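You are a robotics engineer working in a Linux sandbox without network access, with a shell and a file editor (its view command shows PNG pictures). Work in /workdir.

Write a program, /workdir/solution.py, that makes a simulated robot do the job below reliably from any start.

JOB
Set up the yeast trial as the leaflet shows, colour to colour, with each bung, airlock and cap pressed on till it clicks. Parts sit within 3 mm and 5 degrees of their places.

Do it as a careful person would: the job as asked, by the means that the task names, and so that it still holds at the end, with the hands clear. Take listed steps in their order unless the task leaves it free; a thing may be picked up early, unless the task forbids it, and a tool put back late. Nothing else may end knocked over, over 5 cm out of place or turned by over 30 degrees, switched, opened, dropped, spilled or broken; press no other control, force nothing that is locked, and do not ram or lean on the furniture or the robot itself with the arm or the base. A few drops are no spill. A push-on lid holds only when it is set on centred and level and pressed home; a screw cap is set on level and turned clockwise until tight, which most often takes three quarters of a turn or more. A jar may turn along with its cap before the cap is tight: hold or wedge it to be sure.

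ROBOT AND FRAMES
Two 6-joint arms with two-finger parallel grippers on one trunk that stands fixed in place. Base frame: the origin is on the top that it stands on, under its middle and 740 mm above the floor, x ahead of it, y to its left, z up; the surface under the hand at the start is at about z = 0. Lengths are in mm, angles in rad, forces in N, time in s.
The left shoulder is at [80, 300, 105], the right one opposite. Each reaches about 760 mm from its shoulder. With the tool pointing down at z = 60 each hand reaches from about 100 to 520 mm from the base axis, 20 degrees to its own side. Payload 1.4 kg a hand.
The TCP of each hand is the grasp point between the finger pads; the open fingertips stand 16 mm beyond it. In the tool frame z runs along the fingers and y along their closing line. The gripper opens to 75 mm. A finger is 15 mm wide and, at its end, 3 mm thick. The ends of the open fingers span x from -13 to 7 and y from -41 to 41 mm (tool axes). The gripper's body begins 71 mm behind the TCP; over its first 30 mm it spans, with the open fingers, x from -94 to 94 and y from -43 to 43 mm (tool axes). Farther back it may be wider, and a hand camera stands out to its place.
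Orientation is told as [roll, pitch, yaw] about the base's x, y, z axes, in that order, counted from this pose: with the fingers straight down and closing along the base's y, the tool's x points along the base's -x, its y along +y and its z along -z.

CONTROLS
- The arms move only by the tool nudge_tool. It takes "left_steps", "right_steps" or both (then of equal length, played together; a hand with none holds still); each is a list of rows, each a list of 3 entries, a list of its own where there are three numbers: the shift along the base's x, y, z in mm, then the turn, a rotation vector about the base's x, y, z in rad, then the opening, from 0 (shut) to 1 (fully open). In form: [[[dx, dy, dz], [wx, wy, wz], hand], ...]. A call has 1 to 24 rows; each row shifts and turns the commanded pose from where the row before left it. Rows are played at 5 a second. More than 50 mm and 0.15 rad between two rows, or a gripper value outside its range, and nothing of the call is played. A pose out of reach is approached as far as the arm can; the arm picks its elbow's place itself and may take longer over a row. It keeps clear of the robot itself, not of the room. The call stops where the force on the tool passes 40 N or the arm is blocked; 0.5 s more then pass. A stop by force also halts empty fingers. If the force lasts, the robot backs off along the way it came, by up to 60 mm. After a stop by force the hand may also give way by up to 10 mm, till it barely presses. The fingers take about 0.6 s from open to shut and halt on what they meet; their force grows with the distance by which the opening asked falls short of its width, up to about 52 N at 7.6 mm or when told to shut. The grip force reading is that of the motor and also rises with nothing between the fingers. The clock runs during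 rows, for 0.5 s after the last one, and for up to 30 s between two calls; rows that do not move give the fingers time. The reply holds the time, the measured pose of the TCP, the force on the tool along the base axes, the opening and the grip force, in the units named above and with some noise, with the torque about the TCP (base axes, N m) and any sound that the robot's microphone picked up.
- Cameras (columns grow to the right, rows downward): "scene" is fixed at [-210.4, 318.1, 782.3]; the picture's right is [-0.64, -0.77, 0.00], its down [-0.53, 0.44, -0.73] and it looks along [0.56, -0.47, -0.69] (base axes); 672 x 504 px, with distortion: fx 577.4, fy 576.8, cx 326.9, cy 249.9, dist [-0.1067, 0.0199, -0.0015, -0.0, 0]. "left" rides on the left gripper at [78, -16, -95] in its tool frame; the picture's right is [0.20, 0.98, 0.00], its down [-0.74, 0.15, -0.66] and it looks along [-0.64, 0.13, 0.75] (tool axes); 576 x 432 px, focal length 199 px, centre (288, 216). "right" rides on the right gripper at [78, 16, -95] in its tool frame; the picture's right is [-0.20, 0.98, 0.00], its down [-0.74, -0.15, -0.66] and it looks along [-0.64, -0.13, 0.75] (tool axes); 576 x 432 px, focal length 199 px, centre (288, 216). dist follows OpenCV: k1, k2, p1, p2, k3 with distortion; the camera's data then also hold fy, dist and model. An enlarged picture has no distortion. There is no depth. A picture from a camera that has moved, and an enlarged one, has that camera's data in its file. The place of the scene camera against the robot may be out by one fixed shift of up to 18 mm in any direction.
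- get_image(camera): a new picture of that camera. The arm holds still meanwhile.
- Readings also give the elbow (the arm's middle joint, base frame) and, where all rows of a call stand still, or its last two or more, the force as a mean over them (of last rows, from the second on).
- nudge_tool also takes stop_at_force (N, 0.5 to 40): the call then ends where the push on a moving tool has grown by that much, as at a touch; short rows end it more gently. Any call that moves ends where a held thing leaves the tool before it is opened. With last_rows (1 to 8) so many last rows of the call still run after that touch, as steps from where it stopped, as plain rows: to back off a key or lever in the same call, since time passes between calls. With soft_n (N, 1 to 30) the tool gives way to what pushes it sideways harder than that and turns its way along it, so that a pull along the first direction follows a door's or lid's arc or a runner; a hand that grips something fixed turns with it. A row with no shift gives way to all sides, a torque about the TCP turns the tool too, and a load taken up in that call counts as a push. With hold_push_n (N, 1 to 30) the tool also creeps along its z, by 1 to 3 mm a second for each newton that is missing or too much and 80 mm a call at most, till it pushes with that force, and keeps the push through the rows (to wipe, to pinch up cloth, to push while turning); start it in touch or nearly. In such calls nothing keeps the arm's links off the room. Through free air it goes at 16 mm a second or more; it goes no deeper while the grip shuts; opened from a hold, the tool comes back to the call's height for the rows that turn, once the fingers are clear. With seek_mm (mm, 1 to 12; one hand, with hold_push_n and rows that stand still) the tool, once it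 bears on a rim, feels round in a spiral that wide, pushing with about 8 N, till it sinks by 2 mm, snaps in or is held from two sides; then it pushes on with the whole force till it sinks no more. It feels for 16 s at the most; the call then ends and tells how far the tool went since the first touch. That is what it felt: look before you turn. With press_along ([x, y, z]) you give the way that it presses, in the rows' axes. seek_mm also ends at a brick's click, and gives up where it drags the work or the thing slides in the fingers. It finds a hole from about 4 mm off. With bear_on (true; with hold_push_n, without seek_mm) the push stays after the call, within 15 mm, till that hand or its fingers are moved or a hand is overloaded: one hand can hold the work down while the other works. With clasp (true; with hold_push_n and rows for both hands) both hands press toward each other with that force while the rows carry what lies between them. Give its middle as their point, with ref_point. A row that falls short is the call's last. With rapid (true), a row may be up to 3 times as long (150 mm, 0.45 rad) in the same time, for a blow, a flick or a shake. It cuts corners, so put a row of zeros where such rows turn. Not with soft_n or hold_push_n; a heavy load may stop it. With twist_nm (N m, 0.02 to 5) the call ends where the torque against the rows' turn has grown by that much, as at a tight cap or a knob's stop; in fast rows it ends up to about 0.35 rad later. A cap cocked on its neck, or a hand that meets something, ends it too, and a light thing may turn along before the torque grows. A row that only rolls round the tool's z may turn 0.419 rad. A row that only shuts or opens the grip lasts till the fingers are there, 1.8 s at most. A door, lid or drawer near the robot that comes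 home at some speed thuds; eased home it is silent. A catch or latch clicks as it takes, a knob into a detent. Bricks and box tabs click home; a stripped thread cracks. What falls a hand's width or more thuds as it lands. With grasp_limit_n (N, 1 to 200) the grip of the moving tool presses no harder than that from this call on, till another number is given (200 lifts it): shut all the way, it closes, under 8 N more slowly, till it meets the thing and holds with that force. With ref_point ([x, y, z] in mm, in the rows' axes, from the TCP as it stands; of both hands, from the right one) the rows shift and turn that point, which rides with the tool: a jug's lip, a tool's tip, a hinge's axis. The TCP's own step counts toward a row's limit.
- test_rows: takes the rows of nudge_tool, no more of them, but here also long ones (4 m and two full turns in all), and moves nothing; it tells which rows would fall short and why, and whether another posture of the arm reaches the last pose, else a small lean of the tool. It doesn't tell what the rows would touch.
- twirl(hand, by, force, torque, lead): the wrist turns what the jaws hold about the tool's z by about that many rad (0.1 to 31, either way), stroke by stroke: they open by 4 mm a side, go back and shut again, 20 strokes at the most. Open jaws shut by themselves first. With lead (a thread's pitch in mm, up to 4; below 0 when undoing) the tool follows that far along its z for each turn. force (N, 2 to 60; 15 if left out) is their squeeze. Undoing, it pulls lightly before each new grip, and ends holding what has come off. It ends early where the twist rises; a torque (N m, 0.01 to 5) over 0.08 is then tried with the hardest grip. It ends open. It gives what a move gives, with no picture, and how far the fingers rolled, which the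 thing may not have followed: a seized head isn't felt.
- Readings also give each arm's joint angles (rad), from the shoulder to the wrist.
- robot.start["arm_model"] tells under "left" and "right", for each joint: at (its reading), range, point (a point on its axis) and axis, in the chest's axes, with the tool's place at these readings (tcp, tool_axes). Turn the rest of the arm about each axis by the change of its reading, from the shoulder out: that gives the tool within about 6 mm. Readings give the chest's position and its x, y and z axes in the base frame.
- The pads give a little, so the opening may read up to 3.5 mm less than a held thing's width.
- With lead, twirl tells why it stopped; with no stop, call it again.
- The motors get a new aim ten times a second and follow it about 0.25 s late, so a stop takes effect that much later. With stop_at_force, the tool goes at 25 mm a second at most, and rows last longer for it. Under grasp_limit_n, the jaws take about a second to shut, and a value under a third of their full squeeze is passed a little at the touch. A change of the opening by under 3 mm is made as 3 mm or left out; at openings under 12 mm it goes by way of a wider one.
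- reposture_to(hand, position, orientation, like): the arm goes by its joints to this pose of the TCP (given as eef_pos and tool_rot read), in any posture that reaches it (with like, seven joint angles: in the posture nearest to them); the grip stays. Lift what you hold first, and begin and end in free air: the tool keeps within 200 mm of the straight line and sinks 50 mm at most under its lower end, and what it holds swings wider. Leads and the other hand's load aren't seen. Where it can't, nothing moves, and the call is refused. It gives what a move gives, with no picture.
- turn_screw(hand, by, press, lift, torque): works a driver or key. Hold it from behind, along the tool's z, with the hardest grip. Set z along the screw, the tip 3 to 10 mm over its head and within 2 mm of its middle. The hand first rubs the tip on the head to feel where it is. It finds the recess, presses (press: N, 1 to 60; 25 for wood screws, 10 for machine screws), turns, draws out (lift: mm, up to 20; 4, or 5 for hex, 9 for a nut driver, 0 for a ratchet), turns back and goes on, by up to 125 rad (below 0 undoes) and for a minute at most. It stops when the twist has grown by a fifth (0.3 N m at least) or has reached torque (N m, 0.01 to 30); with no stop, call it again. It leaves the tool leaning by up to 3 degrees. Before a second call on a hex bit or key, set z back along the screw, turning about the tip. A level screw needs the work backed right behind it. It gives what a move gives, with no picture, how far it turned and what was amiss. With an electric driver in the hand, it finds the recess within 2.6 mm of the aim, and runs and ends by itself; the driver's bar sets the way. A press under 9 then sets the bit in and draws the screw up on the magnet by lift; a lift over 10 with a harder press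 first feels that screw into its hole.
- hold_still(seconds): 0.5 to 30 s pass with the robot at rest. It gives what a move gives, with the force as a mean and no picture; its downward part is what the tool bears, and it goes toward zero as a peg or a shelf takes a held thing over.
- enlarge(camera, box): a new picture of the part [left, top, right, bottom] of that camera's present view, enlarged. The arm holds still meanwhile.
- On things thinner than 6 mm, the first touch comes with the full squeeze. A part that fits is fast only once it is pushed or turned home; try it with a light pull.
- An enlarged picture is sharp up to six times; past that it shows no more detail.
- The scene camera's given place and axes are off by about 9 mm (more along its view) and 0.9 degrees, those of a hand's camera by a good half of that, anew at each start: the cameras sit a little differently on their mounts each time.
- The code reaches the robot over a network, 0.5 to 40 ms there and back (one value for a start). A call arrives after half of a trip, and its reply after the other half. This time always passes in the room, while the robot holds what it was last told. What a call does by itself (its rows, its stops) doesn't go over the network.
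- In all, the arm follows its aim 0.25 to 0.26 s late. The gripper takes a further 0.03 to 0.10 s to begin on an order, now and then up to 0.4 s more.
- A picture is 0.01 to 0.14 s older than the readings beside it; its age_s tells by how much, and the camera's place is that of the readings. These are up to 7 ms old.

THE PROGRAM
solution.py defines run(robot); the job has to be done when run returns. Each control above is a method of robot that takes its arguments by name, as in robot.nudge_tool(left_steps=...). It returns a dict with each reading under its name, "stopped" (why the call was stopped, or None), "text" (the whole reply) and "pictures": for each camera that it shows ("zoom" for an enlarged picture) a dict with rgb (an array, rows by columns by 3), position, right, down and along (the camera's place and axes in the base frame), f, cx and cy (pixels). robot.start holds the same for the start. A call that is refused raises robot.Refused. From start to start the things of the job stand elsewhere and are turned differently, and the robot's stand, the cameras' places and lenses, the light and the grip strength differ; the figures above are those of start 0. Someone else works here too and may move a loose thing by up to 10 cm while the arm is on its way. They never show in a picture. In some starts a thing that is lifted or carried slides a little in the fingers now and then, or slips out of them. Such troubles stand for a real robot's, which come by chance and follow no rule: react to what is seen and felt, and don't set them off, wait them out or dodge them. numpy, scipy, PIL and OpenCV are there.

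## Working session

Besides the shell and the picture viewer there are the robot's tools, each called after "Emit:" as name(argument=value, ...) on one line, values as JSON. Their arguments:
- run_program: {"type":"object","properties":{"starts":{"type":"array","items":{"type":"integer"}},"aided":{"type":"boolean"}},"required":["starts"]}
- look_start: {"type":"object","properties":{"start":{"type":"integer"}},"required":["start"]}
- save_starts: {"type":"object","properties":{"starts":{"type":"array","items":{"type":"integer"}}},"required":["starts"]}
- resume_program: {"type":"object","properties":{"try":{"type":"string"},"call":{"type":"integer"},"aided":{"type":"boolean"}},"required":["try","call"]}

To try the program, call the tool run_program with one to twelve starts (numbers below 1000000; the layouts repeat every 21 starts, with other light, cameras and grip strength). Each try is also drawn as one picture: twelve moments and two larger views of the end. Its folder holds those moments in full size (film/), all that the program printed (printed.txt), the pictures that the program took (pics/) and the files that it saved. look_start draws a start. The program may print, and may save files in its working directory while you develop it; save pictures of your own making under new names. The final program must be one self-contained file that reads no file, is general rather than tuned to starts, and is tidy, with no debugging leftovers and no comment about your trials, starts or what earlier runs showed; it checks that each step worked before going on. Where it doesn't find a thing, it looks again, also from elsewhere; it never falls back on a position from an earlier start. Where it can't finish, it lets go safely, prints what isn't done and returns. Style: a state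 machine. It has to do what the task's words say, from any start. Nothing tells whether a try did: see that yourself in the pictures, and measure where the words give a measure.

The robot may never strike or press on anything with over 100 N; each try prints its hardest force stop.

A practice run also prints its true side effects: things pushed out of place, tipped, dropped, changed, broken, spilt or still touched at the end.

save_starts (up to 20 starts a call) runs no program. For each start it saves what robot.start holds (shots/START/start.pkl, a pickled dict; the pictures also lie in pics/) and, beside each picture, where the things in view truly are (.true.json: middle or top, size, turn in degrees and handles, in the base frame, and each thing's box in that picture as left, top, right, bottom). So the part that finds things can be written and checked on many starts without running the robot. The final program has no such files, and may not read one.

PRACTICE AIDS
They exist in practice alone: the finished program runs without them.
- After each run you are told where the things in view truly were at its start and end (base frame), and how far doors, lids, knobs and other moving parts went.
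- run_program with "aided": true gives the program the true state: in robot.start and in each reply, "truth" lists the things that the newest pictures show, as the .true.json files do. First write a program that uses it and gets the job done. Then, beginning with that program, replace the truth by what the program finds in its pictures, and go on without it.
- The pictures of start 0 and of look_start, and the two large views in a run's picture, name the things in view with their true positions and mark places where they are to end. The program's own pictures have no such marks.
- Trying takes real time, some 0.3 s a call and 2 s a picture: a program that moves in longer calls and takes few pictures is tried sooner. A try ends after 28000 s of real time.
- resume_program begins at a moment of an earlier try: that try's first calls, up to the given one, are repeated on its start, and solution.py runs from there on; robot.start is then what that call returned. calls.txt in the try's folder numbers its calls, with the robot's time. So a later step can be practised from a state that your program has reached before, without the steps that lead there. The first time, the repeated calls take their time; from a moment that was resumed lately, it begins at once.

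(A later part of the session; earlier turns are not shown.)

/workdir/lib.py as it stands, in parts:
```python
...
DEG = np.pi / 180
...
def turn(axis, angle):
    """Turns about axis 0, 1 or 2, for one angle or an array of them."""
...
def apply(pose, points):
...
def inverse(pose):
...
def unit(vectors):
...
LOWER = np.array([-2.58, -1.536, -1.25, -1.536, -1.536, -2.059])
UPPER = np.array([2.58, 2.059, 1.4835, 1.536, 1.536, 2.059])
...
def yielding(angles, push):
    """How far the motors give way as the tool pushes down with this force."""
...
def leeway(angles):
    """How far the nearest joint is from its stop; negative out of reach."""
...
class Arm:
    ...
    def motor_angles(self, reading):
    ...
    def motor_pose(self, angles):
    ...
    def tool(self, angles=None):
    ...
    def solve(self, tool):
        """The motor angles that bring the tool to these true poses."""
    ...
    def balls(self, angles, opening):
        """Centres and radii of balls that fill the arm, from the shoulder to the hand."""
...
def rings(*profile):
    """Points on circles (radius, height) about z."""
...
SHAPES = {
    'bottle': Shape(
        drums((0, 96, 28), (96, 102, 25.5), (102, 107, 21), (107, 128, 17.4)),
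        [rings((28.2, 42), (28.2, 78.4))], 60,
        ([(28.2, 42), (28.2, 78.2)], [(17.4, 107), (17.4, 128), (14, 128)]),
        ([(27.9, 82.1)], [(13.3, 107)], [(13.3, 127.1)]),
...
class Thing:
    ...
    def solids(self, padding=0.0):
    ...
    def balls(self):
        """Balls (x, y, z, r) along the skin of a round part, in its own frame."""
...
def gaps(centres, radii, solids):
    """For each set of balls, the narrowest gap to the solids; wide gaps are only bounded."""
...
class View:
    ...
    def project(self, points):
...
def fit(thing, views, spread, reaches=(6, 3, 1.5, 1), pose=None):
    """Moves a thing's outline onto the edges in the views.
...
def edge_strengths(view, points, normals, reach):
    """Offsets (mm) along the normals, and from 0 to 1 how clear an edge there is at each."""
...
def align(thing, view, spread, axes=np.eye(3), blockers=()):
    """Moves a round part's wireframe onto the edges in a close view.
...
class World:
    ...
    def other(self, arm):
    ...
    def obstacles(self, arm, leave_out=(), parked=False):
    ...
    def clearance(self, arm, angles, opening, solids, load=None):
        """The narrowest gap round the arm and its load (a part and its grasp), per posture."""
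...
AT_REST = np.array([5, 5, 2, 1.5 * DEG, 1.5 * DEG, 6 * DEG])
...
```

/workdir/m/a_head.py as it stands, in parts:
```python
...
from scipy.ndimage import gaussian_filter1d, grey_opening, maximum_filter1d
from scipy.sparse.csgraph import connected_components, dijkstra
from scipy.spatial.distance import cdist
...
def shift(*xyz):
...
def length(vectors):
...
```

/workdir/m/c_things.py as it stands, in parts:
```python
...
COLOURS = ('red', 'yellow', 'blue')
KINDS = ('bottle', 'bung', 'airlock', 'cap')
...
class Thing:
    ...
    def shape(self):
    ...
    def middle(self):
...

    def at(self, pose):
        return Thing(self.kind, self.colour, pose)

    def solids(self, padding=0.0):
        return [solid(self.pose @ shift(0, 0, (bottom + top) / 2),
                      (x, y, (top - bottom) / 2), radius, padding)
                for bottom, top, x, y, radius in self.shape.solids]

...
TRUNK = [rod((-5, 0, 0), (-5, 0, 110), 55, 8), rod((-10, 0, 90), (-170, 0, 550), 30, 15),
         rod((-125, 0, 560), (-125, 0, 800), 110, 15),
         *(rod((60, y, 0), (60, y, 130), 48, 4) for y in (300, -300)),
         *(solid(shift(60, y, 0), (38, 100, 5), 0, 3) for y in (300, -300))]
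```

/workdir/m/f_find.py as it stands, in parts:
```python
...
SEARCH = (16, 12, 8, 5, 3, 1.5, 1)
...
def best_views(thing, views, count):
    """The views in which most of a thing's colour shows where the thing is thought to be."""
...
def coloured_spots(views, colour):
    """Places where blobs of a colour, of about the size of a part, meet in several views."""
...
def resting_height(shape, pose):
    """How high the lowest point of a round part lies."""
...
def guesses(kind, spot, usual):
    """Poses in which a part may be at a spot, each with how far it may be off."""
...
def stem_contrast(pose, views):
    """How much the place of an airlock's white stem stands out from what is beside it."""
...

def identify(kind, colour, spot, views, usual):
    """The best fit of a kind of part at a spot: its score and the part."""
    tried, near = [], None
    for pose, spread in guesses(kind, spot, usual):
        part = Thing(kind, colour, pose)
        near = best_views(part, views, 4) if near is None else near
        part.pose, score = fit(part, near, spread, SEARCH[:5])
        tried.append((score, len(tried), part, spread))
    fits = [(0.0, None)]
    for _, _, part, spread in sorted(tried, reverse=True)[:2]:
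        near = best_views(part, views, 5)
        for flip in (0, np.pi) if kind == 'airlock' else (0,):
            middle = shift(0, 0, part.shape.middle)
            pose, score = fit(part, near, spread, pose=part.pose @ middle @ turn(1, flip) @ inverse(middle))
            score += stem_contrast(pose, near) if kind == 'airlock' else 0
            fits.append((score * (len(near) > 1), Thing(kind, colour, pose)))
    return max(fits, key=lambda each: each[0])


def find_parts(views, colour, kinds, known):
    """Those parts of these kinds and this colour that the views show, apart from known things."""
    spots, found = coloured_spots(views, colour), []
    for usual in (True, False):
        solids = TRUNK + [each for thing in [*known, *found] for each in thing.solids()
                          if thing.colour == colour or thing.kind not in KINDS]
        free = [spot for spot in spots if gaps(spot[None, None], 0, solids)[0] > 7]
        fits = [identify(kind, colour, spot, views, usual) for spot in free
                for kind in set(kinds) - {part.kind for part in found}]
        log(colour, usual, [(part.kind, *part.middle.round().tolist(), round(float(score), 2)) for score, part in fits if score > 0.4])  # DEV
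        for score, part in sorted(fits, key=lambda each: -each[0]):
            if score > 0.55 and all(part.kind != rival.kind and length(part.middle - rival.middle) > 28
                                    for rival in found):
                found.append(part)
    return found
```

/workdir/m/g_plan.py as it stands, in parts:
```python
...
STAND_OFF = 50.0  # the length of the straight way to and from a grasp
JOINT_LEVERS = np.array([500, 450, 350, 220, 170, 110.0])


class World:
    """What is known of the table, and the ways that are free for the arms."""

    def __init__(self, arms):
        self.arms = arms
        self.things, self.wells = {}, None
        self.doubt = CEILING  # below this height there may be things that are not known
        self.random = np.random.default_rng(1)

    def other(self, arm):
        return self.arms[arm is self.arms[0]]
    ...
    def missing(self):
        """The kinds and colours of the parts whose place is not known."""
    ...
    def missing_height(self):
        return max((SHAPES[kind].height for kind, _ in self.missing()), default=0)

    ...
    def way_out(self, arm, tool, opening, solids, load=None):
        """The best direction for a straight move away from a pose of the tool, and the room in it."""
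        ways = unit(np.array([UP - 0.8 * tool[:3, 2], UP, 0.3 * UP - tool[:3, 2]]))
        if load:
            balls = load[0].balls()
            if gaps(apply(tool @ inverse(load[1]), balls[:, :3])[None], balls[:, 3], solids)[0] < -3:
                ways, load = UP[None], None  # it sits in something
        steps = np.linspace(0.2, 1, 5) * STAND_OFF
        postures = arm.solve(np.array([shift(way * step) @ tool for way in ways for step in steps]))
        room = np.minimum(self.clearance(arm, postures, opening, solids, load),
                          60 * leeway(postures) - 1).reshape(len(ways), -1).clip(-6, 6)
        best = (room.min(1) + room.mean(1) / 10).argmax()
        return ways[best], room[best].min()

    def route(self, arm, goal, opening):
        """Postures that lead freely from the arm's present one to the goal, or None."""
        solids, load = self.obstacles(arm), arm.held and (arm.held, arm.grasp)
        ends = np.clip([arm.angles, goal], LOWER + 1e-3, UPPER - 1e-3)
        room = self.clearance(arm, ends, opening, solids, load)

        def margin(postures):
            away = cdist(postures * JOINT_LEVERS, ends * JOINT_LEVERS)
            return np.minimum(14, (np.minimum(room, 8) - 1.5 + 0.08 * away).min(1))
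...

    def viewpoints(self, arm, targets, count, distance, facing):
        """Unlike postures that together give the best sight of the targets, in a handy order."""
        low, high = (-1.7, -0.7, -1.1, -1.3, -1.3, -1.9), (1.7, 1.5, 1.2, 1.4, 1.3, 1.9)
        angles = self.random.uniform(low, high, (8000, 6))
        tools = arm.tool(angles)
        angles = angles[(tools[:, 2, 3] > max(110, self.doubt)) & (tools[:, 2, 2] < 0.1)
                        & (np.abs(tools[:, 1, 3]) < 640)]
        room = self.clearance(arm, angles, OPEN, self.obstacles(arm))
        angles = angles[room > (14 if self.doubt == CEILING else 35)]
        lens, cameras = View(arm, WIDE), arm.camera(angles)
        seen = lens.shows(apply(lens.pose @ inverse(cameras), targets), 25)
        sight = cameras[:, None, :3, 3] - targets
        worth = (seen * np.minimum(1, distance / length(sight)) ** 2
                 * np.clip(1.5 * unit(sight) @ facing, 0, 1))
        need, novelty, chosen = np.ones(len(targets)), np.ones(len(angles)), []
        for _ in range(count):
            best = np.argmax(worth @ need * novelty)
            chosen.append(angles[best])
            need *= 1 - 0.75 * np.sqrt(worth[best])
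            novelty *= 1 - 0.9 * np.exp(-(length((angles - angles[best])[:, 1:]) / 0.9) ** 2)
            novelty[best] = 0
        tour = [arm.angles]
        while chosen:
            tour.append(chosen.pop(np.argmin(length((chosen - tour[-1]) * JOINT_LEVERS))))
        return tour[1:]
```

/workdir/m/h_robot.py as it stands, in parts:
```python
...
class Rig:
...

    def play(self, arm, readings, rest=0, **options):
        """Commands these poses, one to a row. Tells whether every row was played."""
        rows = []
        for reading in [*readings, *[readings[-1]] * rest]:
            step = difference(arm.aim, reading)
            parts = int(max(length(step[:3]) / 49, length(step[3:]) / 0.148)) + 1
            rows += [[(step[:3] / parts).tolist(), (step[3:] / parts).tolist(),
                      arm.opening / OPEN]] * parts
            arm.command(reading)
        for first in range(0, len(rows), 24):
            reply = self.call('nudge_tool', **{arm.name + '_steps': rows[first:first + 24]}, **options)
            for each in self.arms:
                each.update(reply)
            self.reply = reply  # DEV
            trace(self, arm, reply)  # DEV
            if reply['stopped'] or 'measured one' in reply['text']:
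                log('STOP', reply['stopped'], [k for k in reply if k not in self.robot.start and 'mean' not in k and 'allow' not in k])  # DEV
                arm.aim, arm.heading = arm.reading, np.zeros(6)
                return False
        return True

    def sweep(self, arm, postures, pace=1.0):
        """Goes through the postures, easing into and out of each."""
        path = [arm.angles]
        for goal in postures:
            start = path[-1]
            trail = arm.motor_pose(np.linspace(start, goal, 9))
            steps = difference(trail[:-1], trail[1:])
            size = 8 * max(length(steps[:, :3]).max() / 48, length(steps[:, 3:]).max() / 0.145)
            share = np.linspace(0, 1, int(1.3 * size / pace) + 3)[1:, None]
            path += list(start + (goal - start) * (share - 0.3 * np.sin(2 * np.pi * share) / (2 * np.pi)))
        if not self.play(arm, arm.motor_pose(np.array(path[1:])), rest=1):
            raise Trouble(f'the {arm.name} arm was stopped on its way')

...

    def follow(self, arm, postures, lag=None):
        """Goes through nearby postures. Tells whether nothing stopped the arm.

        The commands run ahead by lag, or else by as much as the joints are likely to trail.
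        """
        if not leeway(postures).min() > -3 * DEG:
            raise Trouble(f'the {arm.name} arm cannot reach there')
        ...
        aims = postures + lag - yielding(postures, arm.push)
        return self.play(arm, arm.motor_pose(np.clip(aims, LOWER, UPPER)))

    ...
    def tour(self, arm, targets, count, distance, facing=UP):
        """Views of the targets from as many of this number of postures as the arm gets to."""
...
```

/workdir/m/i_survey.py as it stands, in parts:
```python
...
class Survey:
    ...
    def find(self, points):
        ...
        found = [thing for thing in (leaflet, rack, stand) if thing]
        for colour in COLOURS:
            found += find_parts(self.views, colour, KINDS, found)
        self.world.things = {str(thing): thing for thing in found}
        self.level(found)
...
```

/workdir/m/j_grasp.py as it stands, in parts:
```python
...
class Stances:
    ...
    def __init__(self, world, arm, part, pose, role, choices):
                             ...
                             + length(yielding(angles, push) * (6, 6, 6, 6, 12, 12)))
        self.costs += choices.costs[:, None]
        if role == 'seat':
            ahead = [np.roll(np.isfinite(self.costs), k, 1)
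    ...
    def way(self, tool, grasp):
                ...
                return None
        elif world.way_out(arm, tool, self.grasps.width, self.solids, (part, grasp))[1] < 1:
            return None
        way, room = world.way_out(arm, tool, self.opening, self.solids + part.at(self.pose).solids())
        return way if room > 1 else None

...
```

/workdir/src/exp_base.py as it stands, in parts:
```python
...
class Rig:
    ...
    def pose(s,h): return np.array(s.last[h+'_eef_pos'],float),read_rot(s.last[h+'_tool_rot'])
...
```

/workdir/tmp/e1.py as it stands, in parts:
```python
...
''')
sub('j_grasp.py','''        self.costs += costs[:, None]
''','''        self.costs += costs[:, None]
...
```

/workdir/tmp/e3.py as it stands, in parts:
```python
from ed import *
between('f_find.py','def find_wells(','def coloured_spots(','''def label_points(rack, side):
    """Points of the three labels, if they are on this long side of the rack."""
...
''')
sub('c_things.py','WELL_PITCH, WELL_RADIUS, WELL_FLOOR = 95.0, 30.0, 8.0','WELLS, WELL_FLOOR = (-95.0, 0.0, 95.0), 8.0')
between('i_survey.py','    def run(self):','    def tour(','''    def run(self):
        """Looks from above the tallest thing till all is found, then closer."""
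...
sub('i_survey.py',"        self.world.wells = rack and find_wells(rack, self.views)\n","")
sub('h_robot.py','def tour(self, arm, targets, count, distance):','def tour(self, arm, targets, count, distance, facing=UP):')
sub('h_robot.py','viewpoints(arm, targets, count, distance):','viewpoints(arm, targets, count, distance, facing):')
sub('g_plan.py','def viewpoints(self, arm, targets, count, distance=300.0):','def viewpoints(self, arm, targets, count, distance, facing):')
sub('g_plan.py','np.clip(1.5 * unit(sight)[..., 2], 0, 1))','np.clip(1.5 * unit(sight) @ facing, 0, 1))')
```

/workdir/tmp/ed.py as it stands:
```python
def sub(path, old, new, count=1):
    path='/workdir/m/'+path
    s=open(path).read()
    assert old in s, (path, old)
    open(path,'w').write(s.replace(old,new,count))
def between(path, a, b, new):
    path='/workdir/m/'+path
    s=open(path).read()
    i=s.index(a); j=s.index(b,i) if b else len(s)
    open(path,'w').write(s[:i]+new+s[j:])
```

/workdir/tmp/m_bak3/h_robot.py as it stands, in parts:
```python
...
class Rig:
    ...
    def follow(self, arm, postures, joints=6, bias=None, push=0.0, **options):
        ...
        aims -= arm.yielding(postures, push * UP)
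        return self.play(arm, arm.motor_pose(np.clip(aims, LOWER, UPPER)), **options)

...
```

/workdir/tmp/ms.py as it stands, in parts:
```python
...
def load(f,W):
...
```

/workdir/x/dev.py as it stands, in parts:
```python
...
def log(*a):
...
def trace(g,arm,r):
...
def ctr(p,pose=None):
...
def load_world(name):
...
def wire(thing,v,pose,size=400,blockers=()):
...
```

```bash
cd /workdir && ./lz 031_start135 240 290 "BA|line |LINE_UP|m cork" 190 | head -30;  ./lz 031_start137 105 132 "BA|True|False|line |LINE_UP|m cork|\] tilt . yaw [-0-9.]*$" 190; ./lz 031_start137 308 322 "BA|line |LINE_UP|m cork" 190; ./mo 031_start137 113-130; cp tmp/mo.png tmp/mo1.png;  ./mo 031_start135 247 257 266 279; python3 -c "
import cv2,numpy as np
cv2.imwrite('tmp/mo.png',np.vstack([cv2.imread('tmp/mo1.png'),cv2.imread('tmp/mo.png')]))"
```

```text
241 m cork rack 0.64 False [340.5 -166.9 19.6] lean 0.0 d [1.6 -2.5 -0.1] 
243 m cork rack 0.58 False [339.7 -167.4 19.6] lean 0.0 d [-0.9 -0.5 0.1] 
245 m cork rack 0.6 False [341.6 -169.5 19.6] lean 0.0 d [1.9 -2.1 -0. ] 
247 m cork rack 0.6 False [341.7 -169.3 19.1] lean 0.0 d [0. 0.2 -0.5] 
249 m cork rack 0.62 False [342.6 -170.1 18.9] lean 0.0 d [1. -0.7 -0.2] 
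251 m cork rack 0.63 False [342.9 -169.4 18.8] lean 0.0 d [0.2 0.7 -0.1] 
253 m cork rack 0.63 False [342.6 -171.2 19.3] lean 0.0 d [-0.3 -1.8 0.5] 
254 m red bottle 0.69 0.85 [275.5 -102.8 105.6] lean 0.2 d [0.4 -0.5 0.3] [269, -101, 104] tilt 1 yaw 109.0
254 INSERT red bottle
255 in 3 [10.5 -32.4 28.5] [-6.5 -2.5 -0.9] F [-3.5 6.1 17.4] w 33.1 [276, -116, 106] tilt 5 yaw 104.0 
257 m red bottle 0.69 0.98 [270.3 -82. 104.9] lean 16.3 d [-6.7 27. 5. ] [263, -82, 105] tilt 17 yaw 104.0
260 m cork rack 0.56 False [342.1 -169.7 19.1] lean 0.0 d [-0.5 1.5 -0.2] 
262 m cork rack 0.56 False [341.7 -170. 18.8] lean 0.0 d [-0.4 -0.3 -0.3] 
263 m red bottle 0.72 0.98 [274.9 -102.4 108.3] lean 0.7 d [0.1 -0.2 0.4] [268, -102, 108] tilt 0 yaw 104.0
263 INSERT red bottle
264 in 3 [9.2 -27.5 27.8] [-6.8 -1.8 -0.6] F [-1.8 6.2 12.4] w 33.1 [275, -115, 104] tilt 0 yaw 104.0 
266 m red bottle 0.79 1 [273.3 -84. 104.3] lean 10.6 d [-3.8 15.3 2.1] [266, -84, 105] tilt 11 yaw 104.0
269 m cork rack 0.47 False [342.5 -169.6 18.9] lean 0.0 d [0.8 0.4 0.1] 
271 m cork rack 0.36 False [342.4 -169.3 18.8] lean 0.0 d [-0.1 0.3 -0.1] 
273 m cork rack 0.33 False [342.4 -168.7 18.6] lean 0.0 d [0. 0.5 -0.1] 
275 m cork rack 0.42 False [343. -168.5 18.7] lean 0.0 d [0.6 0.3 0.1] 
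276 m red bottle 0.72 1 [276.4 -100.4 106.6] lean 0.8 d [-0.3 -0.1 0.2] [270, -100, 106] tilt 1 yaw 104.0
276 INSERT red bottle
277 in 3 [8.5 -24.2 27.7] [-6.1 -2.2 -0.9] F [-1.3 5.6 9.6] w 33.1 [277, -113, 104] tilt 2 yaw 103.0 
277 TROUBLE the red bottle does not go in
277 RECOVER red bottle
279 m red bottle 0.76 1 [275. -99. 127.8] lean 4.2 d [-2.6 11.9 0.4] [269, -98, 127] tilt 4 yaw 104.0
279 CARRY red bottle
280 SET_DOWN red bottle
281 m red bottle 0.74 1 [337.8 2.8 83.1] lean 1.9 d [-0.4 -0.3 0.1] [331, 4, 83] tilt 2 yaw 98.0
107 leaflet 658 396
107 rack 0.87 0.85
107 stand 0.71 0.91
107 level [0. 0. -0.2] [-0. 0.2 -0.1 0. 0.2 -0.3 -0.1 0.1 0.1 0.2 -0.2]
107 labels -1 [[0, 0, 0], [0, 0, 0], [0, 0, 0]]
107 labels 1 [[0, 0, 9.4], [0, 8.4, 0], [3.4, 0, 0]]
107 white leaflet [601.7 115.4 131.8] lean 60.0 
107 cork rack [406.9 -86.1 19.9] lean 0.0 
107 wood stand [670.5 -231.3 14.3] lean 0.0 
107 red airlock [494.4 -20.8 16.2] lean 90 [491, -28, 17] tilt 90 yaw 167.0
107 yellow airlock [567.5 -127.8 16.4] lean 90 [563, -135, 17] tilt 90 yaw 111.0
107 blue airlock [765.7 -331.5 16.4] lean 90 [757, -342, 17] tilt 90 yaw -155.0
107 move blue airlock right leave 15.14 w 9 h -3.33 tilt 138 [-7.3 70.2 -62.6 36.7 13.1 -12.7] [272. -128.1]
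113 m blue airlock 0.74 0.72 [765. -331.1 16.2] lean 90.2 d [-0.3 -0.4 -0.1] [757, -342, 17] tilt 90 yaw -155.0
115 m blue airlock 0.73 0.77 [765.1 -331. 16.2] lean 90.1 d [0.1 0. -0. ] [757, -342, 17] tilt 90 yaw -155.0
120 grip 6.0 35.6 [0.4 -0.4 1.2]
120 LIFT blue airlock
122 m blue airlock 0.26 0.79 [754.8 -339.5 63.6] lean 88.7 d [4.3 1.4 -0.8] [739, -349, 66] tilt 72 yaw -126.0
122 CARRY blue airlock
124 SET_DOWN blue airlock
125 m blue airlock 0.35 0.6 [250.5 -90.7 39. ] lean 92.5 d [0.4 -0.7 -0.7] [247, -97, 44] tilt 72 yaw -19.0
127 RELEASE blue airlock
129 CHECK blue airlock
130 m blue airlock 0.7 0.75 [248.7 -90.9 18.3] lean 90.2 d [3. 1.9 1.5] [248, -96, 17] tilt 90 yaw 36.0
130 move red bottle left seat 1.53 w 35 h 123.72 tilt 40 [-30.5 -0.3 20.8 27. 2.1 -4.5] [338.9 -19.7]
310 m blue bottle 0.64 0.79 [279.9 240.5 63.7] lean 0.0 d [-0.2 0.9 -1.2] [281, 236, 64] tilt 0 yaw 55.0
312 m blue bottle 0.73 0.85 [280.7 240.4 63.1] lean 0.3 d [0.5 -0.1 -0.6] [281, 236, 64] tilt 0 yaw 55.0
315 grip 34.5 46 [-0.1 -1.1 2.5]
315 LIFT blue bottle
317 m blue bottle 0.72 0.9 [270.7 214.5 101.2] lean 2.4 d [-1.2 -0.6 0.3] [271, 210, 99] tilt 3 yaw 55.0
317 CARRY blue bottle
319 m blue bottle 0.71 0.9 [467.1 -157.4 119.2] lean 2.2 d [0.4 -0.3 0.4] [463, -164, 118] tilt 2 yaw 22.0
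322 m cork rack 0.1 False [408.1 -84.9 19.4] lean 0.0 d [1. 0.6 0.2] 
```

View /workdir/tmp/mo.png

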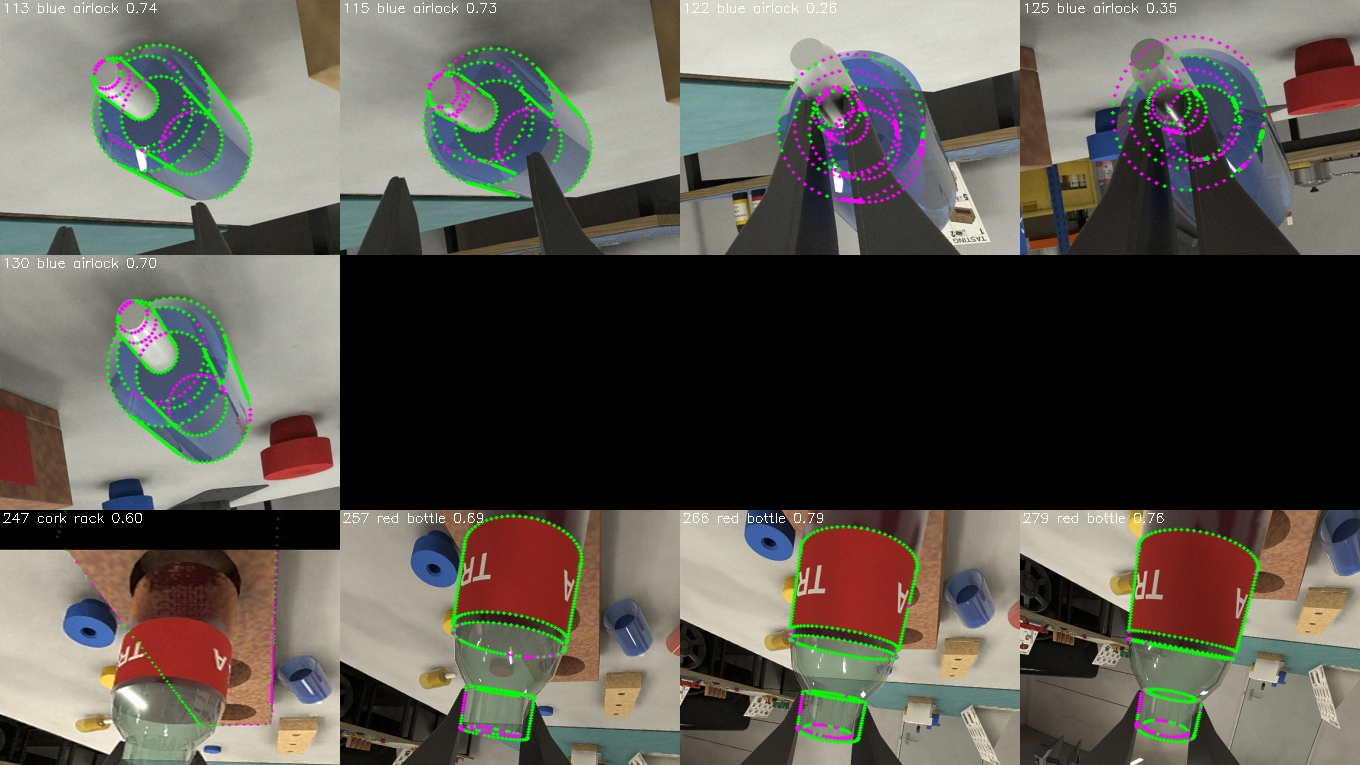

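```bash
cd /workdir && cat > tmp/q.py <<'E'
from w import *
for f in ('state.pkl','state702.pkl'):
    W=load_world('runs/031_start137/'+f);p=W.things['red airlock'];print(p.middle,p.pose[:3,2].round(2)*100)
import glob
fs=sorted(glob.glob('runs/031_start137/state[0-9]*.pkl'),key=lambda f:int(f.split('state')[-1][:-4]));print([f.split('state')[-1] for f in fs])
W=load_world([f for f in fs if int(f.split('state')[-1][:-4])<317][-1]);T={t['n']:t for t in pickle.load(open('runs/031_start137/trace.pkl','rb'))}
arm=W.arms[0];d=pickle.load(open('runs/031_start137/fits/0317_m_bottle.pkl','rb'));p=W.things['blue bottle']
a,b=arm.motor_angles(T[316]['reading']),arm.motor_angles(T[318]['aim']);g=inverse(d['pose'])@arm.tool(a);arm.held=p;p.pose=d['pose']
Q=np.linspace(a,b,15);P=arm.tool(Q)@inverse(g)
for q,x in zip(Q,P): print(x[:3,3],round(W.clearance(arm,q[None],35,W.obstacles(arm),(p,g))[0]),round(gaps(apply(x,p.balls()[:,:3])[None],3,W.things['red airlock'].solids())[0]))
print(T[317-1]['t'],T[318]['t'])
E
./py tmp/q.py; grep -n "^32[3-9]\|^33[0-4]" runs/031_start137/calls.txt | cut -c1-150
```

```text
[506.1 -23.4  16.2] [ 98. -22.   0.]
323:323 615.1 s nudge_tool
324:324 615.1 s get_image
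325:325 617.7 s nudge_tool
326:326 617.7 s get_image
327:327 620.3 s nudge_tool
328:328 620.3 s get_image
329:329 622.9 s nudge_tool
330:330 622.9 s get_image
331:331 625.5 s nudge_tool
332:332 625.5 s get_image
333:333 628.1 s nudge_tool
334:334 628.1 s get_imageTraceback (most recent call last):
  File "/workdir/tmp/q.py", line 3, in <module>
    W=load_world('runs/031_start137/'+f);p=W.things['red airlock'];print(p.middle,p.pose[:3,2].round(2)*100)
  File "<string>", line 60, in load_world
FileNotFoundError: [Errno 2] No such file or directory: 'runs/031_start137/state702.pkl'
```

```bash
cd /workdir && ./lz 031_start137 686 712 "BA|line |LINE_UP|m cork" 170; f=$(ls runs/031_start137/state70*.pkl | head -1); sed -i "s#'state702.pkl'#'$(basename $f)'#" tmp/q.py; ./py tmp/q.py
```

```text
688 m red airlock 0.24 0.38 [497. -19.2 16.7] lean 90.1 d [2.6 1.8 0.6] [495, -47, 17] tilt 90 yaw -103.0
688 TROUBLE the red airlock is not where it was
688 RECOVER red airlock
688 LET_GO red airlock
691 STOP stopped in row 4 (right hand): the force on the tool passed its limit at 44 N (the readings are from after the stop); the commanded pose is now the measu
691 SEARCH red airlock
698 red True [('airlock', 511, -43, 16, 0.62)]
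698 red False []
698 found red airlock [499.4 -39.9 16.1] lean 90 [495, -47, 17] tilt 90 yaw -103.0
698 move red airlock right seat 10.12 w 34 h 35.63 tilt 100 [28.2 54.1 -42.4 67.6 -2.7 42.7] [338.3 -17.6]
702 m red airlock 0.45 0.9 [500. -40.9 16.2] lean 90.0 d [0.5 -1.5 0.1] [495, -47, 17] tilt 90 yaw -103.0
704 m red airlock 0.52 0.86 [500.1 -40.9 17. ] lean 90.1 d [0.1 0.1 0.8] [495, -47, 17] tilt 90 yaw -103.0
709 grip 32.5 38.5 [1. 0. 1.2]
709 LIFT red airlock
711 m red airlock 0.58 0.92 [492.1 -43. 63.2] lean 90.6 d [-1.5 -0.1 -0.4] [488, -50, 62] tilt 90 yaw -103.0
711 CARRY red airlock
[506.1 -23.4  16.2] [ 98. -22.   0.]ls: cannot access 'runs/031_start137/state70*.pkl': No such file or directory
basename: missing operand
Try 'basename --help' for more information.
Traceback (most recent call last):
  File "/workdir/tmp/q.py", line 3, in <module>
    W=load_world('runs/031_start137/'+f);p=W.things['red airlock'];print(p.middle,p.pose[:3,2].round(2)*100)
  File "<string>", line 60, in load_world
IsADirectoryError: [Errno 21] Is a directory: 'runs/031_start137/'
```

```bash
cd /workdir && sed -i "s#('state.pkl','')#('state.pkl','state698.pkl')#" tmp/q.py; ./py tmp/q.py
```

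```text
[506.1 -23.4  16.2] [ 98. -22.   0.]
[511.1 -42.6  16.1] [ 97. -23.   0.]
['107.pkl', '130.pkl', '159.pkl', '201.pkl', '240.pkl', '282.pkl', '307.pkl', '347.pkl', '389.pkl', '428.pkl', '470.pkl', '510.pkl', '551.pkl', '592.pkl', '623.pkl', '652.pkl', '684.pkl', '691.pkl', '698.pkl', '735.pkl', '768.pkl', '777.pkl', '812.pkl', '847.pkl', '931.pkl', '1011.pkl', '1052.pkl', '1092.pkl', '1134.pkl', '1176.pkl', '1216.pkl', '1257.pkl', '1297.pkl']Traceback (most recent call last):
  File "/workdir/tmp/q.py", line 10, in <module>
    for q,x in zip(Q,P): print(x[:3,3],round(W.clearance(arm,q[None],35,W.obstacles(arm),(p,g))[0]),round(gaps(apply(x,p.balls()[:,:3])[None],3,W.things['red airlock'].solids())[0]))
                                                                                                    ~~~~~^^^^^^^^^^^^^^^^^^^^^^^^^^^^^^^^^^^^^^^^^^^^^^^^^^^^^^^^^^^^^^^^^^^^^^^^^^^^
ValueError: cannot convert float NaN to integer
```

```bash
cd /workdir && cat > tmp/q.py <<'E'
from w import *
W=load_world('runs/031_start137/state307.pkl');T={t['n']:t for t in pickle.load(open('runs/031_start137/trace.pkl','rb'))}
for n in range(314,321):
    if n in T: print(n,T[n]['arm'],T[n]['reading'][:3,3],T[n]['t'],T[n]['f'])
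arm=W.arms[T[316]['arm']=='right'];W.other(arm).angles=W.other(arm).rest;d=pickle.load(open('runs/031_start137/fits/0317_m_bottle.pkl','rb'));p=W.things['blue bottle']
a,b=arm.motor_angles(T[316]['reading']),arm.motor_angles(T[318]['aim']);g=inverse(d['pose'])@arm.tool(a);arm.held=p;p.pose=d['pose'];arm.grasp=g;arm.angles=a
Q=np.linspace(a,b,15);P=arm.tool(Q)@inverse(g)
for q,x in zip(Q,P): print(x[:3,3],W.clearance(arm,q[None],35,W.obstacles(arm),(p,g)),gaps(apply(x,p.balls()[:,:3])[None],3,W.things['red airlock'].solids()))
E
./py tmp/q.py
```

```text
314 right [281.2 230.  128.5] 599.9 [-0.5 -0.1  0.8]
315 right [281.4 230.4 127.3] 601.2 [-0.1 -1.1  2.5]
316 right [276.5 205.5 164.7] 602.8 [-0.4  0.8 -4.6]
318 right [ 463.8 -166.5  174.4] 608.5 [ 2.6  1.  -2.2]
320 right [ 467.3 -162.7  173.2] 609.8 [-0.1  0.6 -2.1]
[269.5 212.1  37.2] [31.5] [257.9]
[297.1 191.5  40.8] [31.5] [224.9]
[322.8 169.3  44.1] [30.5] [192.4]
[346.6 145.9  47.1] [30.1] [160.4]
[368.4 121.3  49.9] [30.] [129.2]
[388.1  95.8  52.5] [27.7] [99.2]
[405.9  69.4  54.7] [29.4] [71.3]
[421.5  42.5  56.7] [30.1] [47.6]
[435.1  15.   58.5] [28.7] [32.5]
[446.5 -12.7  59.9] [23.2] [27.7]
[456.  -40.6  61.1] [10.9] [28.5]
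[463.5 -68.5  62.1] [3.6] [35.8]
[469.  -96.2  62.7] [8.2] [39.3]
[ 472.6 -123.6   63.1] [22.2] [58.]
[ 474.4 -150.6   63.2] [24.] [80.4]
```

```bash
cd /workdir && cat > tmp/q.py <<'E'
from w import *
import re,glob,collections
S=collections.defaultdict(list)
for run in glob.glob('runs/031_*'):
    W=load_world(run+'/state.pkl');T=pickle.load(open(run+'/trace.pkl','rb'));log_=open(run+'/log.txt').read()
    ends={int(m[1]) for m in re.finditer(r'\[(\d+) \d+s\] (LINE_UP|SET_DOWN)',log_)}
    for t in T:
        if t['n'] in ends:
            arm=W.arms[t['arm']=='right'];q=arm.motor_angles(t['reading']);lag=arm.motor_angles(t['aim'])-q
            S[t['held'].split()[-1]].append((lag,yielding(q,1),(t['reading']-t['aim'])[2,3]))
for k,v in S.items():
    L,Y,dz=map(np.array,zip(*v));ok=np.isfinite(L).all(1);L,Y=L[ok],Y[ok]
    print(k,len(L),'weight per joint',((L*Y).sum(0)/(Y*Y+1e-12).sum(0)),'mean lag deg x10',L.mean(0)/DEG*10,'dz',np.percentile(dz,[0,10,50,90,100]))
E
./py tmp/q.py
```

```text
airlock 20 weight per joint [ 0.  -0.4 -5.   2.   0.4 -6.7] mean lag deg x10 [  4.3  -0.3   2.4 -10.8  -2.7   1.9] dz [-13.9  -3.8  -0.4   2.7   5.9]
bung 15 weight per joint [  0.  -15.3  29.5   0.3   3.9   4.2] mean lag deg x10 [  4.2  10.1 -12.3   3.4   0.3   4.1] dz [-2.3 -0.9  0.4  1.8  4.7]
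bottle 169 weight per joint [ 0.  -6.3 17.   3.4  7.4 28.9] mean lag deg x10 [  5.4   3.8  -7.1 -17.6  -3.6   5.3] dz [-12.9 -10.   -5.7  -1.2   4.1]
cap 28 weight per joint [  0.  -10.1  53.4  -3.4  19.   -1. ] mean lag deg x10 [ -3.5   4.9 -18.5  12.4  12.2  -5.9] dz [-13.6 -12.   -8.3   2.9   5.4]
```

```bash
cd /workdir && cat > tmp/e.py <<'E'
from ed import *
between('g_plan.py','    def route(','    def viewpoints','''    def waypoints(self, ends, count):
        """Random postures round the way between two; most keep the hand's attitude."""
        random = self.random
        blend = np.clip(random.uniform(-0.5, 1.5, (count, 2)), 0, 1)[:, [0, 1, 1, 1, 1, 1]]
        sizes = random.uniform(0.05, 0.7, (count, 3)) * (random.random((count, 3)) < (0.6, 1, 0.4))
        scatter = random.normal(size=(count, 6)) * sizes[:, [0, 1, 1, 2, 2, 2]]
        scatter[:, 3] -= scatter[:, 1:3].sum(1)
        postures = ends[0] + blend * (ends[1] - ends[0]) + scatter
        return postures[leeway(postures) > 0.05]

    def route(self, arm, goal, opening):
        """Postures that lead freely from the arm's present one to the goal, or None.

        Paths grow from both ends till they meet; the margin shrinks if they are slow to.
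        """
        solids, load = self.obstacles(arm), arm.held and (arm.held, arm.grasp)
        ends = np.clip([arm.angles, goal], LOWER + 1e-3, UPPER - 1e-3)
        room = self.clearance(arm, ends, opening, solids, load)

        def free(postures):
            near_end = np.minimum(room, 0.6 * margin) - 1.5 + 0.004 * margin * apart(postures, ends)
            return (self.clearance(arm, postures, opening, solids, load)
                    > np.minimum(margin, near_end.min(1)))

        def passable(starts, stops):
            spans, clear = length((stops - starts) * JOINT_LEVERS), np.ones(len(stops), bool)
            for count in 2 ** np.arange(8):
                some, shares = clear & (spans > 14 * count), (np.arange(count)[:, None] + 0.5) / count
                postures = starts[some, None] + shares * (stops - starts)[some, None]
                clear[some] = free(postures.reshape(-1, 6)).reshape(-1, count).all(1)
            return clear

        def tips(tree):
            return np.array([path[-1] for path in tree])

        def cost(path):
            return (length(np.diff(path, axis=0) * JOINT_LEVERS) + 40).sum()

        trees = [[[end]] for end in ends]
        for margin, count in ((25, 0), (25, 60), (25, 200), (18, 300), (14, 500), (10, 800)):
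            nodes = self.waypoints(ends, count)
            nodes = nodes[free(nodes)]
            for tree in trees:
                direct = passable(tips(tree)[[0] * len(nodes)], nodes)
                parents = np.where(direct, 0, apart(nodes, tips(tree)).argmin(1))
                joined = direct.copy()
                joined[parents > 0] = passable(tips(tree)[parents[parents > 0]], nodes[parents > 0])
                tree += [tree[parent] + [node] for parent, node in zip(parents[joined], nodes[joined])]
            first, second = map(tips, trees)
            distances = apart(first, second)
            pairs = np.unique([(0, 0), *enumerate(distances.argmin(1)),
                               *zip(distances.argmin(0), itertools.count())], axis=0)
            pairs = pairs[passable(first[pairs[:, 0]], second[pairs[:, 1]])]
            if len(pairs):
                return min((trees[0][i] + trees[1][k][::-1] for i, k in pairs), key=cost)[1:-1] + [goal]
        return None

''')
sub('g_plan.py','''

class World:''','''

def apart(postures, others):
    """About how far the hand moves between each of the postures and each of the others."""
    return cdist(postures * JOINT_LEVERS, others * JOINT_LEVERS)


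class World:''')
sub('g_plan.py','tour.append(chosen.pop(np.argmin(length((chosen - tour[-1]) * JOINT_LEVERS))))','tour.append(chosen.pop(apart(np.array(chosen), tour[-1][None]).argmin()))')
sub('g_plan.py','''"""The best direction for a straight move away from a pose of the tool, and the room in it."""''','''"""The best direction for a straight move away from a pose of the tool, and the room on it."""''')
sub('g_plan.py','''        steps = np.linspace(0.2, 1, 5) * STAND_OFF
        postures = arm.solve(np.array([shift(way * step) @ tool for way in ways for step in steps]))''','''        postures = arm.solve(np.array([shift(way * step) @ tool for way in ways for step in STEPS_OFF]))''')
sub('g_plan.py','return ways[best], room[best].min()','return ways[best], room[best]')
sub('g_plan.py','JOINT_LEVERS = np','STEPS_OFF = np.linspace(0.2, 1, 5) * STAND_OFF\nJOINT_LEVERS = np')
sub('g_plan.py','return max((SHAPES[kind].height for kind, _ in self.missing()), default=0)','return max((max(SHAPES[kind].height, 42) for kind, _ in self.missing()), default=0)')
sub('g_plan.py','''        self.random = np.random.default_rng(1)''','''        self.setbacks = Counter()  # for each part, how often handling it has gone wrong
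        self.random = np.random.default_rng(1)''')
sub('j_grasp.py','self.solids, (part, grasp))[1] < 1:','self.solids, (part, grasp))[1].min() < 1:')
sub('j_grasp.py','return way if room > 1 else None','return way if room.min() > 1 else None')
sub('j_grasp.py','''        self.costs += choices.costs[:, None]
''','''        whims = world.random.uniform(0, min(world.setbacks[str(part)], 3), len(choices.costs))
        self.costs += (choices.costs + whims)[:, None]  # after a setback, other grasps get a turn
''')
sub('a_head.py','import connected_components, dijkstra','import connected_components')
sub('h_robot.py','''            path += list(start + (goal - start) * (share - 0.3 * np.sin(2 * np.pi * share) / (2 * np.pi)))
        if not self.play(arm, arm.motor_pose(np.array(path[1:])), rest=1):''','''            share -= 0.3 * np.sin(2 * np.pi * share) / (2 * np.pi)
            path += [*(start + (goal - start) * share), goal] if size > 1e-3 else [goal]
        if not self.play(arm, arm.motor_pose(np.array(path[1:]))):''')
sub('h_robot.py','def play(self, arm, readings, rest=0, **options):','def play(self, arm, readings, **options):')
sub('h_robot.py','for reading in [*readings, *[readings[-1]] * rest]:','for reading in readings:')
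sub('h_robot.py','def follow(self, arm, postures, lag=None):','def follow(self, arm, postures, lag=None, **options):')
sub('h_robot.py','return self.play(arm, arm.motor_pose(np.clip(aims, LOWER, UPPER)))','return self.play(arm, arm.motor_pose(np.clip(aims, LOWER, UPPER)), **options)')
E
PYTHONPATH=tmp python3 tmp/e.py; ./py tmp/rt.py runs/031_start135/state706.pkl runs/031_start128/state656.pkl runs/031_start142/state602.pkl runs/031_start145/state700.pkl
```

```text
runs/031_start135/state706.pkl yellow bottle seat right
  from [71.  -8.7 19.1 36.6 -1.2  3.9] to [67.7 -6.2 15.6 41.4  8.2 -8.5] room [30.2 31.3] 1 0.0
  from [67.7 -6.2 15.6 41.4  8.2 -8.5] to [ 31.2 -16.9  20.6  49.4 -12.9  16.7] room [31.2 24. ] 4 0.5
runs/031_start128/state656.pkl blue cap seat right
  from [ 71.6  -3.1  41.9 -41.1 -72.   10.9] to [-41.4  -2.7  29.3  53.5  27.4 -69.5] room [17.7 35. ] 3 0.2
  from [-41.4  -2.7  29.3  53.5  27.4 -69.5] to [ 18.7  -2.8 -13.7  73.5  -1.3   7.7] room [36.3 24. ] 3 0.3
runs/031_start142/state602.pkl yellow airlock seat right
  from [ 68.  -23.   54.4 -35.9 -74.2   7.3] to [ 14.9  36.5 -24.3  65.1  -8.   28.8] room [17.9 10. ] 3 0.7
  from [ 14.9  36.5 -24.3  65.1  -8.   28.8] to [  54.2  -12.6   46.4   26.1  -77.  -111.4] room [10.  22.3] 3 0.5
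runs/031_start145/state700.pkl yellow bung seat left
  from [ 49.4  19.1   3.1  64.2 -26.2 -94.7] to [-70.7 -36.5  53.5  47.9 -31.6  46.8] room [36. 22.] 4 0.3
  from [-70.7 -36.5  53.5  47.9 -31.6  46.8] to [-50.6  31.4 -35.   54.7   9.1 -11.5] room [22. 24.] 2 0.2
```

```bash
cd /workdir && cat > tmp/e.py <<'E'
from ed import *
sub('h_robot.py','path += [*(start + (goal - start) * share), goal] if size > 1e-3 else [goal]','path += [*(start + (goal - start) * share), goal]')
sub('c_things.py','''    def at(self, pose):
        return Thing(self.kind, self.colour, pose)
''','''    def at(self, pose):
        return Thing(self.kind, self.colour, pose)

    def flipped(self):
        """The thing turned end for end, which leaves the outline of its colour much the same."""
        return self.at(self.pose @ shift(0, 0, 2 * self.shape.middle) @ turn(1, np.pi))
''')
between('f_find.py','def identify(',None,'''def identify(kind, colour, spot, views, usual):
    """The best fit of a kind of part at a spot: its score and the part."""
    tried, near = [], None
    for pose, spread in guesses(kind, spot, usual):
        part = Thing(kind, colour, pose)
        near = best_views(part, views, 4) if near is None else near
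        part.pose, score = fit(part, near, spread, SEARCH[:5])
        tried.append((score, len(tried), part, spread))
    fits = [(0.0, None)]
    for _, _, rough, spread in sorted(tried, reverse=True)[:2]:
        near = best_views(rough, views, 5)
        for part in (rough, rough.flipped()) if kind == 'airlock' else (rough,):
            part.pose, score = fit(part, near, spread)
            score += stem_contrast(part.pose, near) if kind == 'airlock' else 0
            height = resting_height(part.shape, part.pose)
            score -= 0.03 * max(0, -height - 3, usual * height - 3)
            fits.append((score * (len(near) > 1), part))
    return max(fits, key=lambda each: each[0])


def find_parts(views, colour, kinds, known, usual):
    """The likeliest parts of a colour, one of each kind at most, apart from the known things.

    usual tells whether to seek them as they usually stand on the table, or in any pose.
    Gives pairs of how sure a part is, and the part.
    """
    def worth(choice):
        crowded = any(gaps(a.middle[None, None], 0, b.solids())[0] < 8
                      for (_, a), (_, b) in itertools.permutations(filter(None, choice), 2))
        return -1 if crowded else sum(sureness for sureness, _ in filter(None, choice))

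    solids = TRUNK + [each for thing in known for each in thing.solids()
                      if thing.colour == colour or thing.kind not in KINDS]
    spots = [spot for spot in coloured_spots(views, colour) if gaps(spot[None, None], 0, solids)[0] > 6]
    least, options = 0.45 if usual else 0.55, []
    for kind in kinds:
        fits = [identify(kind, colour, spot, views, usual) for spot in spots]
        options.append([None] + [(score - least, part) for score, part in fits if score > least])
    log(colour, usual, [(part.kind, *part.middle.round().tolist(), round(float(score + least), 2)) for each in options for score, part in each[1:]])  # DEV
    return list(filter(None, max(itertools.product(*options), key=worth)))
''')
sub('i_survey.py','''        for colour in COLOURS:
            found += find_parts(self.views, colour, KINDS, found)
''','''        for usual, colour in itertools.product((True, False), COLOURS):
            have = [thing.kind for thing in found if thing.colour == colour]
            if kinds := [kind for kind in KINDS if kind not in have]:
                found += [part for _, part in find_parts(self.views, colour, kinds, found, usual)]
''')
E
PYTHONPATH=tmp python3 tmp/e.py; cat > tmp/fl.py <<'E'
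from ms import *
import collections
G=collections.defaultdict(list)
for run in sys.argv[1:]:
    W=load_world(f'runs/{run}/state.pkl');log_=open(f'runs/{run}/log.txt').read()
    st=[(int(m[1]),m[2]) for m in re.finditer(r'\[(\d+) \d+s\] ([A-Z_]{4,}) ',log_) if m[2] not in('TROUBLE','STOP','SOUND')];prev=None;nb=0
    for f in sorted(glob.glob(f'runs/{run}/fits/*_m_*.pkl')):
        n=int(f.split('/')[-1][:4]);k,state=[(k,s) for k,s in st if k<n][-1]
        if state!='APPROACH' or k==prev: continue
        prev=k;nb+='bottle' in f
        if 'bottle' in f and nb>4 and n!=791: continue
        d,thing,v,B=load(f,W);a=align(thing,v,AT_REST,np.eye(3),B)[1];b=align(thing.flipped(),v,AT_REST,np.eye(3),B)[1]
        G[thing.kind].append((round(float(a-b),2),round(float(a),2),run[-3:],n))
for k,g in G.items(): print(k,len(g),np.median([x[0] for x in g]),sorted(g)[:7])
E
./py tmp/fl.py 031_start128 031_start134 031_start135 031_start137 027_start3 & sleep 2; ./py tmp/fl.py 031_start139 031_start142 031_start144 031_start145 027_start6; wait; cat runs/031_start134/pics/007_left.json; ls runs/031_start134/pics/*.png | wc -l; grep -c . runs/031_start134/calls.txt; head -12 runs/031_start134/calls.txt
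```

```text
airlock 13 0.12 [(0.03, 0.24, '137', 688), (0.04, 0.44, 'rt3', 385), (0.05, 0.43, 'rt3', 414), (0.06, 0.43, 'rt3', 350), (0.09, 0.48, '128', 631), (0.11, 0.55, '128', 107), (0.12, 0.45, '137', 702)]
bottle 20 0.13 [(-0.05, 0.28, '134', 791), (0.07, 0.64, '137', 204), (0.08, 0.54, '128', 158), (0.09, 0.51, 'rt3', 116), (0.09, 0.52, '128', 224), (0.1, 0.51, 'rt3', 175), (0.1, 0.59, '134', 368)]
bung 13 0.25 [(0.15, 0.87, 'rt3', 235), (0.21, 0.93, '128', 563), (0.22, 0.91, '135', 824), (0.23, 0.92, '137', 595), (0.24, 0.88, '134', 826), (0.24, 0.9, 'rt3', 261), (0.25, 0.9, '128', 530)]
cap 20 0.11 [(-0.01, 0.41, '137', 771), (0.02, 0.23, '134', 901), (0.1, 0.74, '137', 817), (0.1, 0.75, '137', 1260), (0.1, 0.77, '135', 898), (0.1, 0.77, '137', 1095), (0.11, 0.32, '137', 739)]
airlock 14 0.135 [(0.04, 0.45, '142', 606), (0.06, 0.41, 'rt6', 344), (0.1, 0.59, '144', 179), (0.11, 0.5, '144', 744), (0.11, 0.52, '139', 641), (0.12, 0.54, 'rt6', 405), (0.13, 0.54, '142', 631)]
bottle 19 0.13 [(0.05, 0.71, '139', 205), (0.07, 0.52, 'rt6', 168), (0.08, 0.51, 'rt6', 107), (0.11, 0.59, '145', 347), (0.12, 0.57, '144', 221), (0.12, 0.58, '142', 134), (0.12, 0.58, '144', 333)]
bung 16 0.235 [(-0.04, 0.19, '145', 691), (0.22, 0.92, '139', 606), (0.22, 0.93, '145', 764), (0.22, 0.95, '145', 705), (0.23, 0.89, 'rt6', 260), (0.23, 0.91, '142', 547), (0.23, 0.94, '145', 743)]
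cap 19 0.14 [(0.09, 0.68, '145', 148), (0.1, 0.66, '145', 231), (0.1, 0.67, '145', 246), (0.11, 0.77, '139', 733), (0.11, 0.78, '142', 662), (0.12, 0.68, '145', 276), (0.12, 0.75, 'rt6', 465)]
{"position": [340.5, 306.8, 467.5], "right": [0.6293, -0.2069, 0.7492], "down": [-0.7309, -0.4853, 0.4799], "along": [0.2643, -0.8495, -0.4566], "f": 199.1, "cx": 288.0, "cy": 216.0, "age_s": 0.052}353
959
1 3.2 s nudge_tool
2 6.3 s nudge_tool
3 9.3 s nudge_tool
4 13.8 s nudge_tool
5 13.8 s get_image
6 17.6 s nudge_tool
7 17.6 s get_image
8 22.7 s nudge_tool
9 22.7 s get_image
10 24.5 s nudge_tool
11 24.5 s get_image
12 30.1 s nudge_tool
```

```bash
cd /workdir && cat > tmp/q.py <<'E'
from ms import *
ims=[]
for run,f in (('137','0817_m_cap'),('137','0819_m_cap'),('134','0791_m_bottle')):
    W=load_world(f'runs/031_start{run}/state.pkl');d,thing,v,B=load(f'runs/031_start{run}/fits/{f}.pkl',W);thing.pose=d['pose']
    p,s=align(thing.flipped(),v,AT_REST,np.eye(3),B);print(s,ctr(thing,p));ims.append(wire(thing,v,p,450,B))
    if 'cap' in f:
        for z in (0,1,1.5,2):
            out=[]
            for r in np.arange(15,21,.25):
                P=apply(p,rings((r,z)));N=unit(v.project(apply(p,rings((r+.1,z))))[0]-v.project(P)[0]);o,S=edge_strengths(v,P,N,3);out.append((S*(np.abs(o)<.2)).max(1).mean())
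            print(z,[f'{r}:{x:.1f}' for r,x in zip(np.arange(15,21,.25),out) if x>.45])
cv2.imwrite('tmp/mo.png',np.hstack(ims))
E
./py tmp/q.py
```

```text
0.6418007237861775 [ 112.2 -142.5    7.3] lean 179.8
0 ['18.5:0.7', '18.75:0.6', '20.25:0.7', '20.5:0.9']
1 ['17.25:0.6', '17.5:0.5']
1.5 ['17.5:0.6']
2 []
0.6373148094044832 [ 112.3 -142.2    7.3] lean 179.8
0 ['20.25:0.5', '20.5:0.6', '20.75:0.5']
1 []
1.5 ['17.5:0.5']
2 []
0.33961952670966594 [493.5 -62.5  26.9] lean 90.2
```

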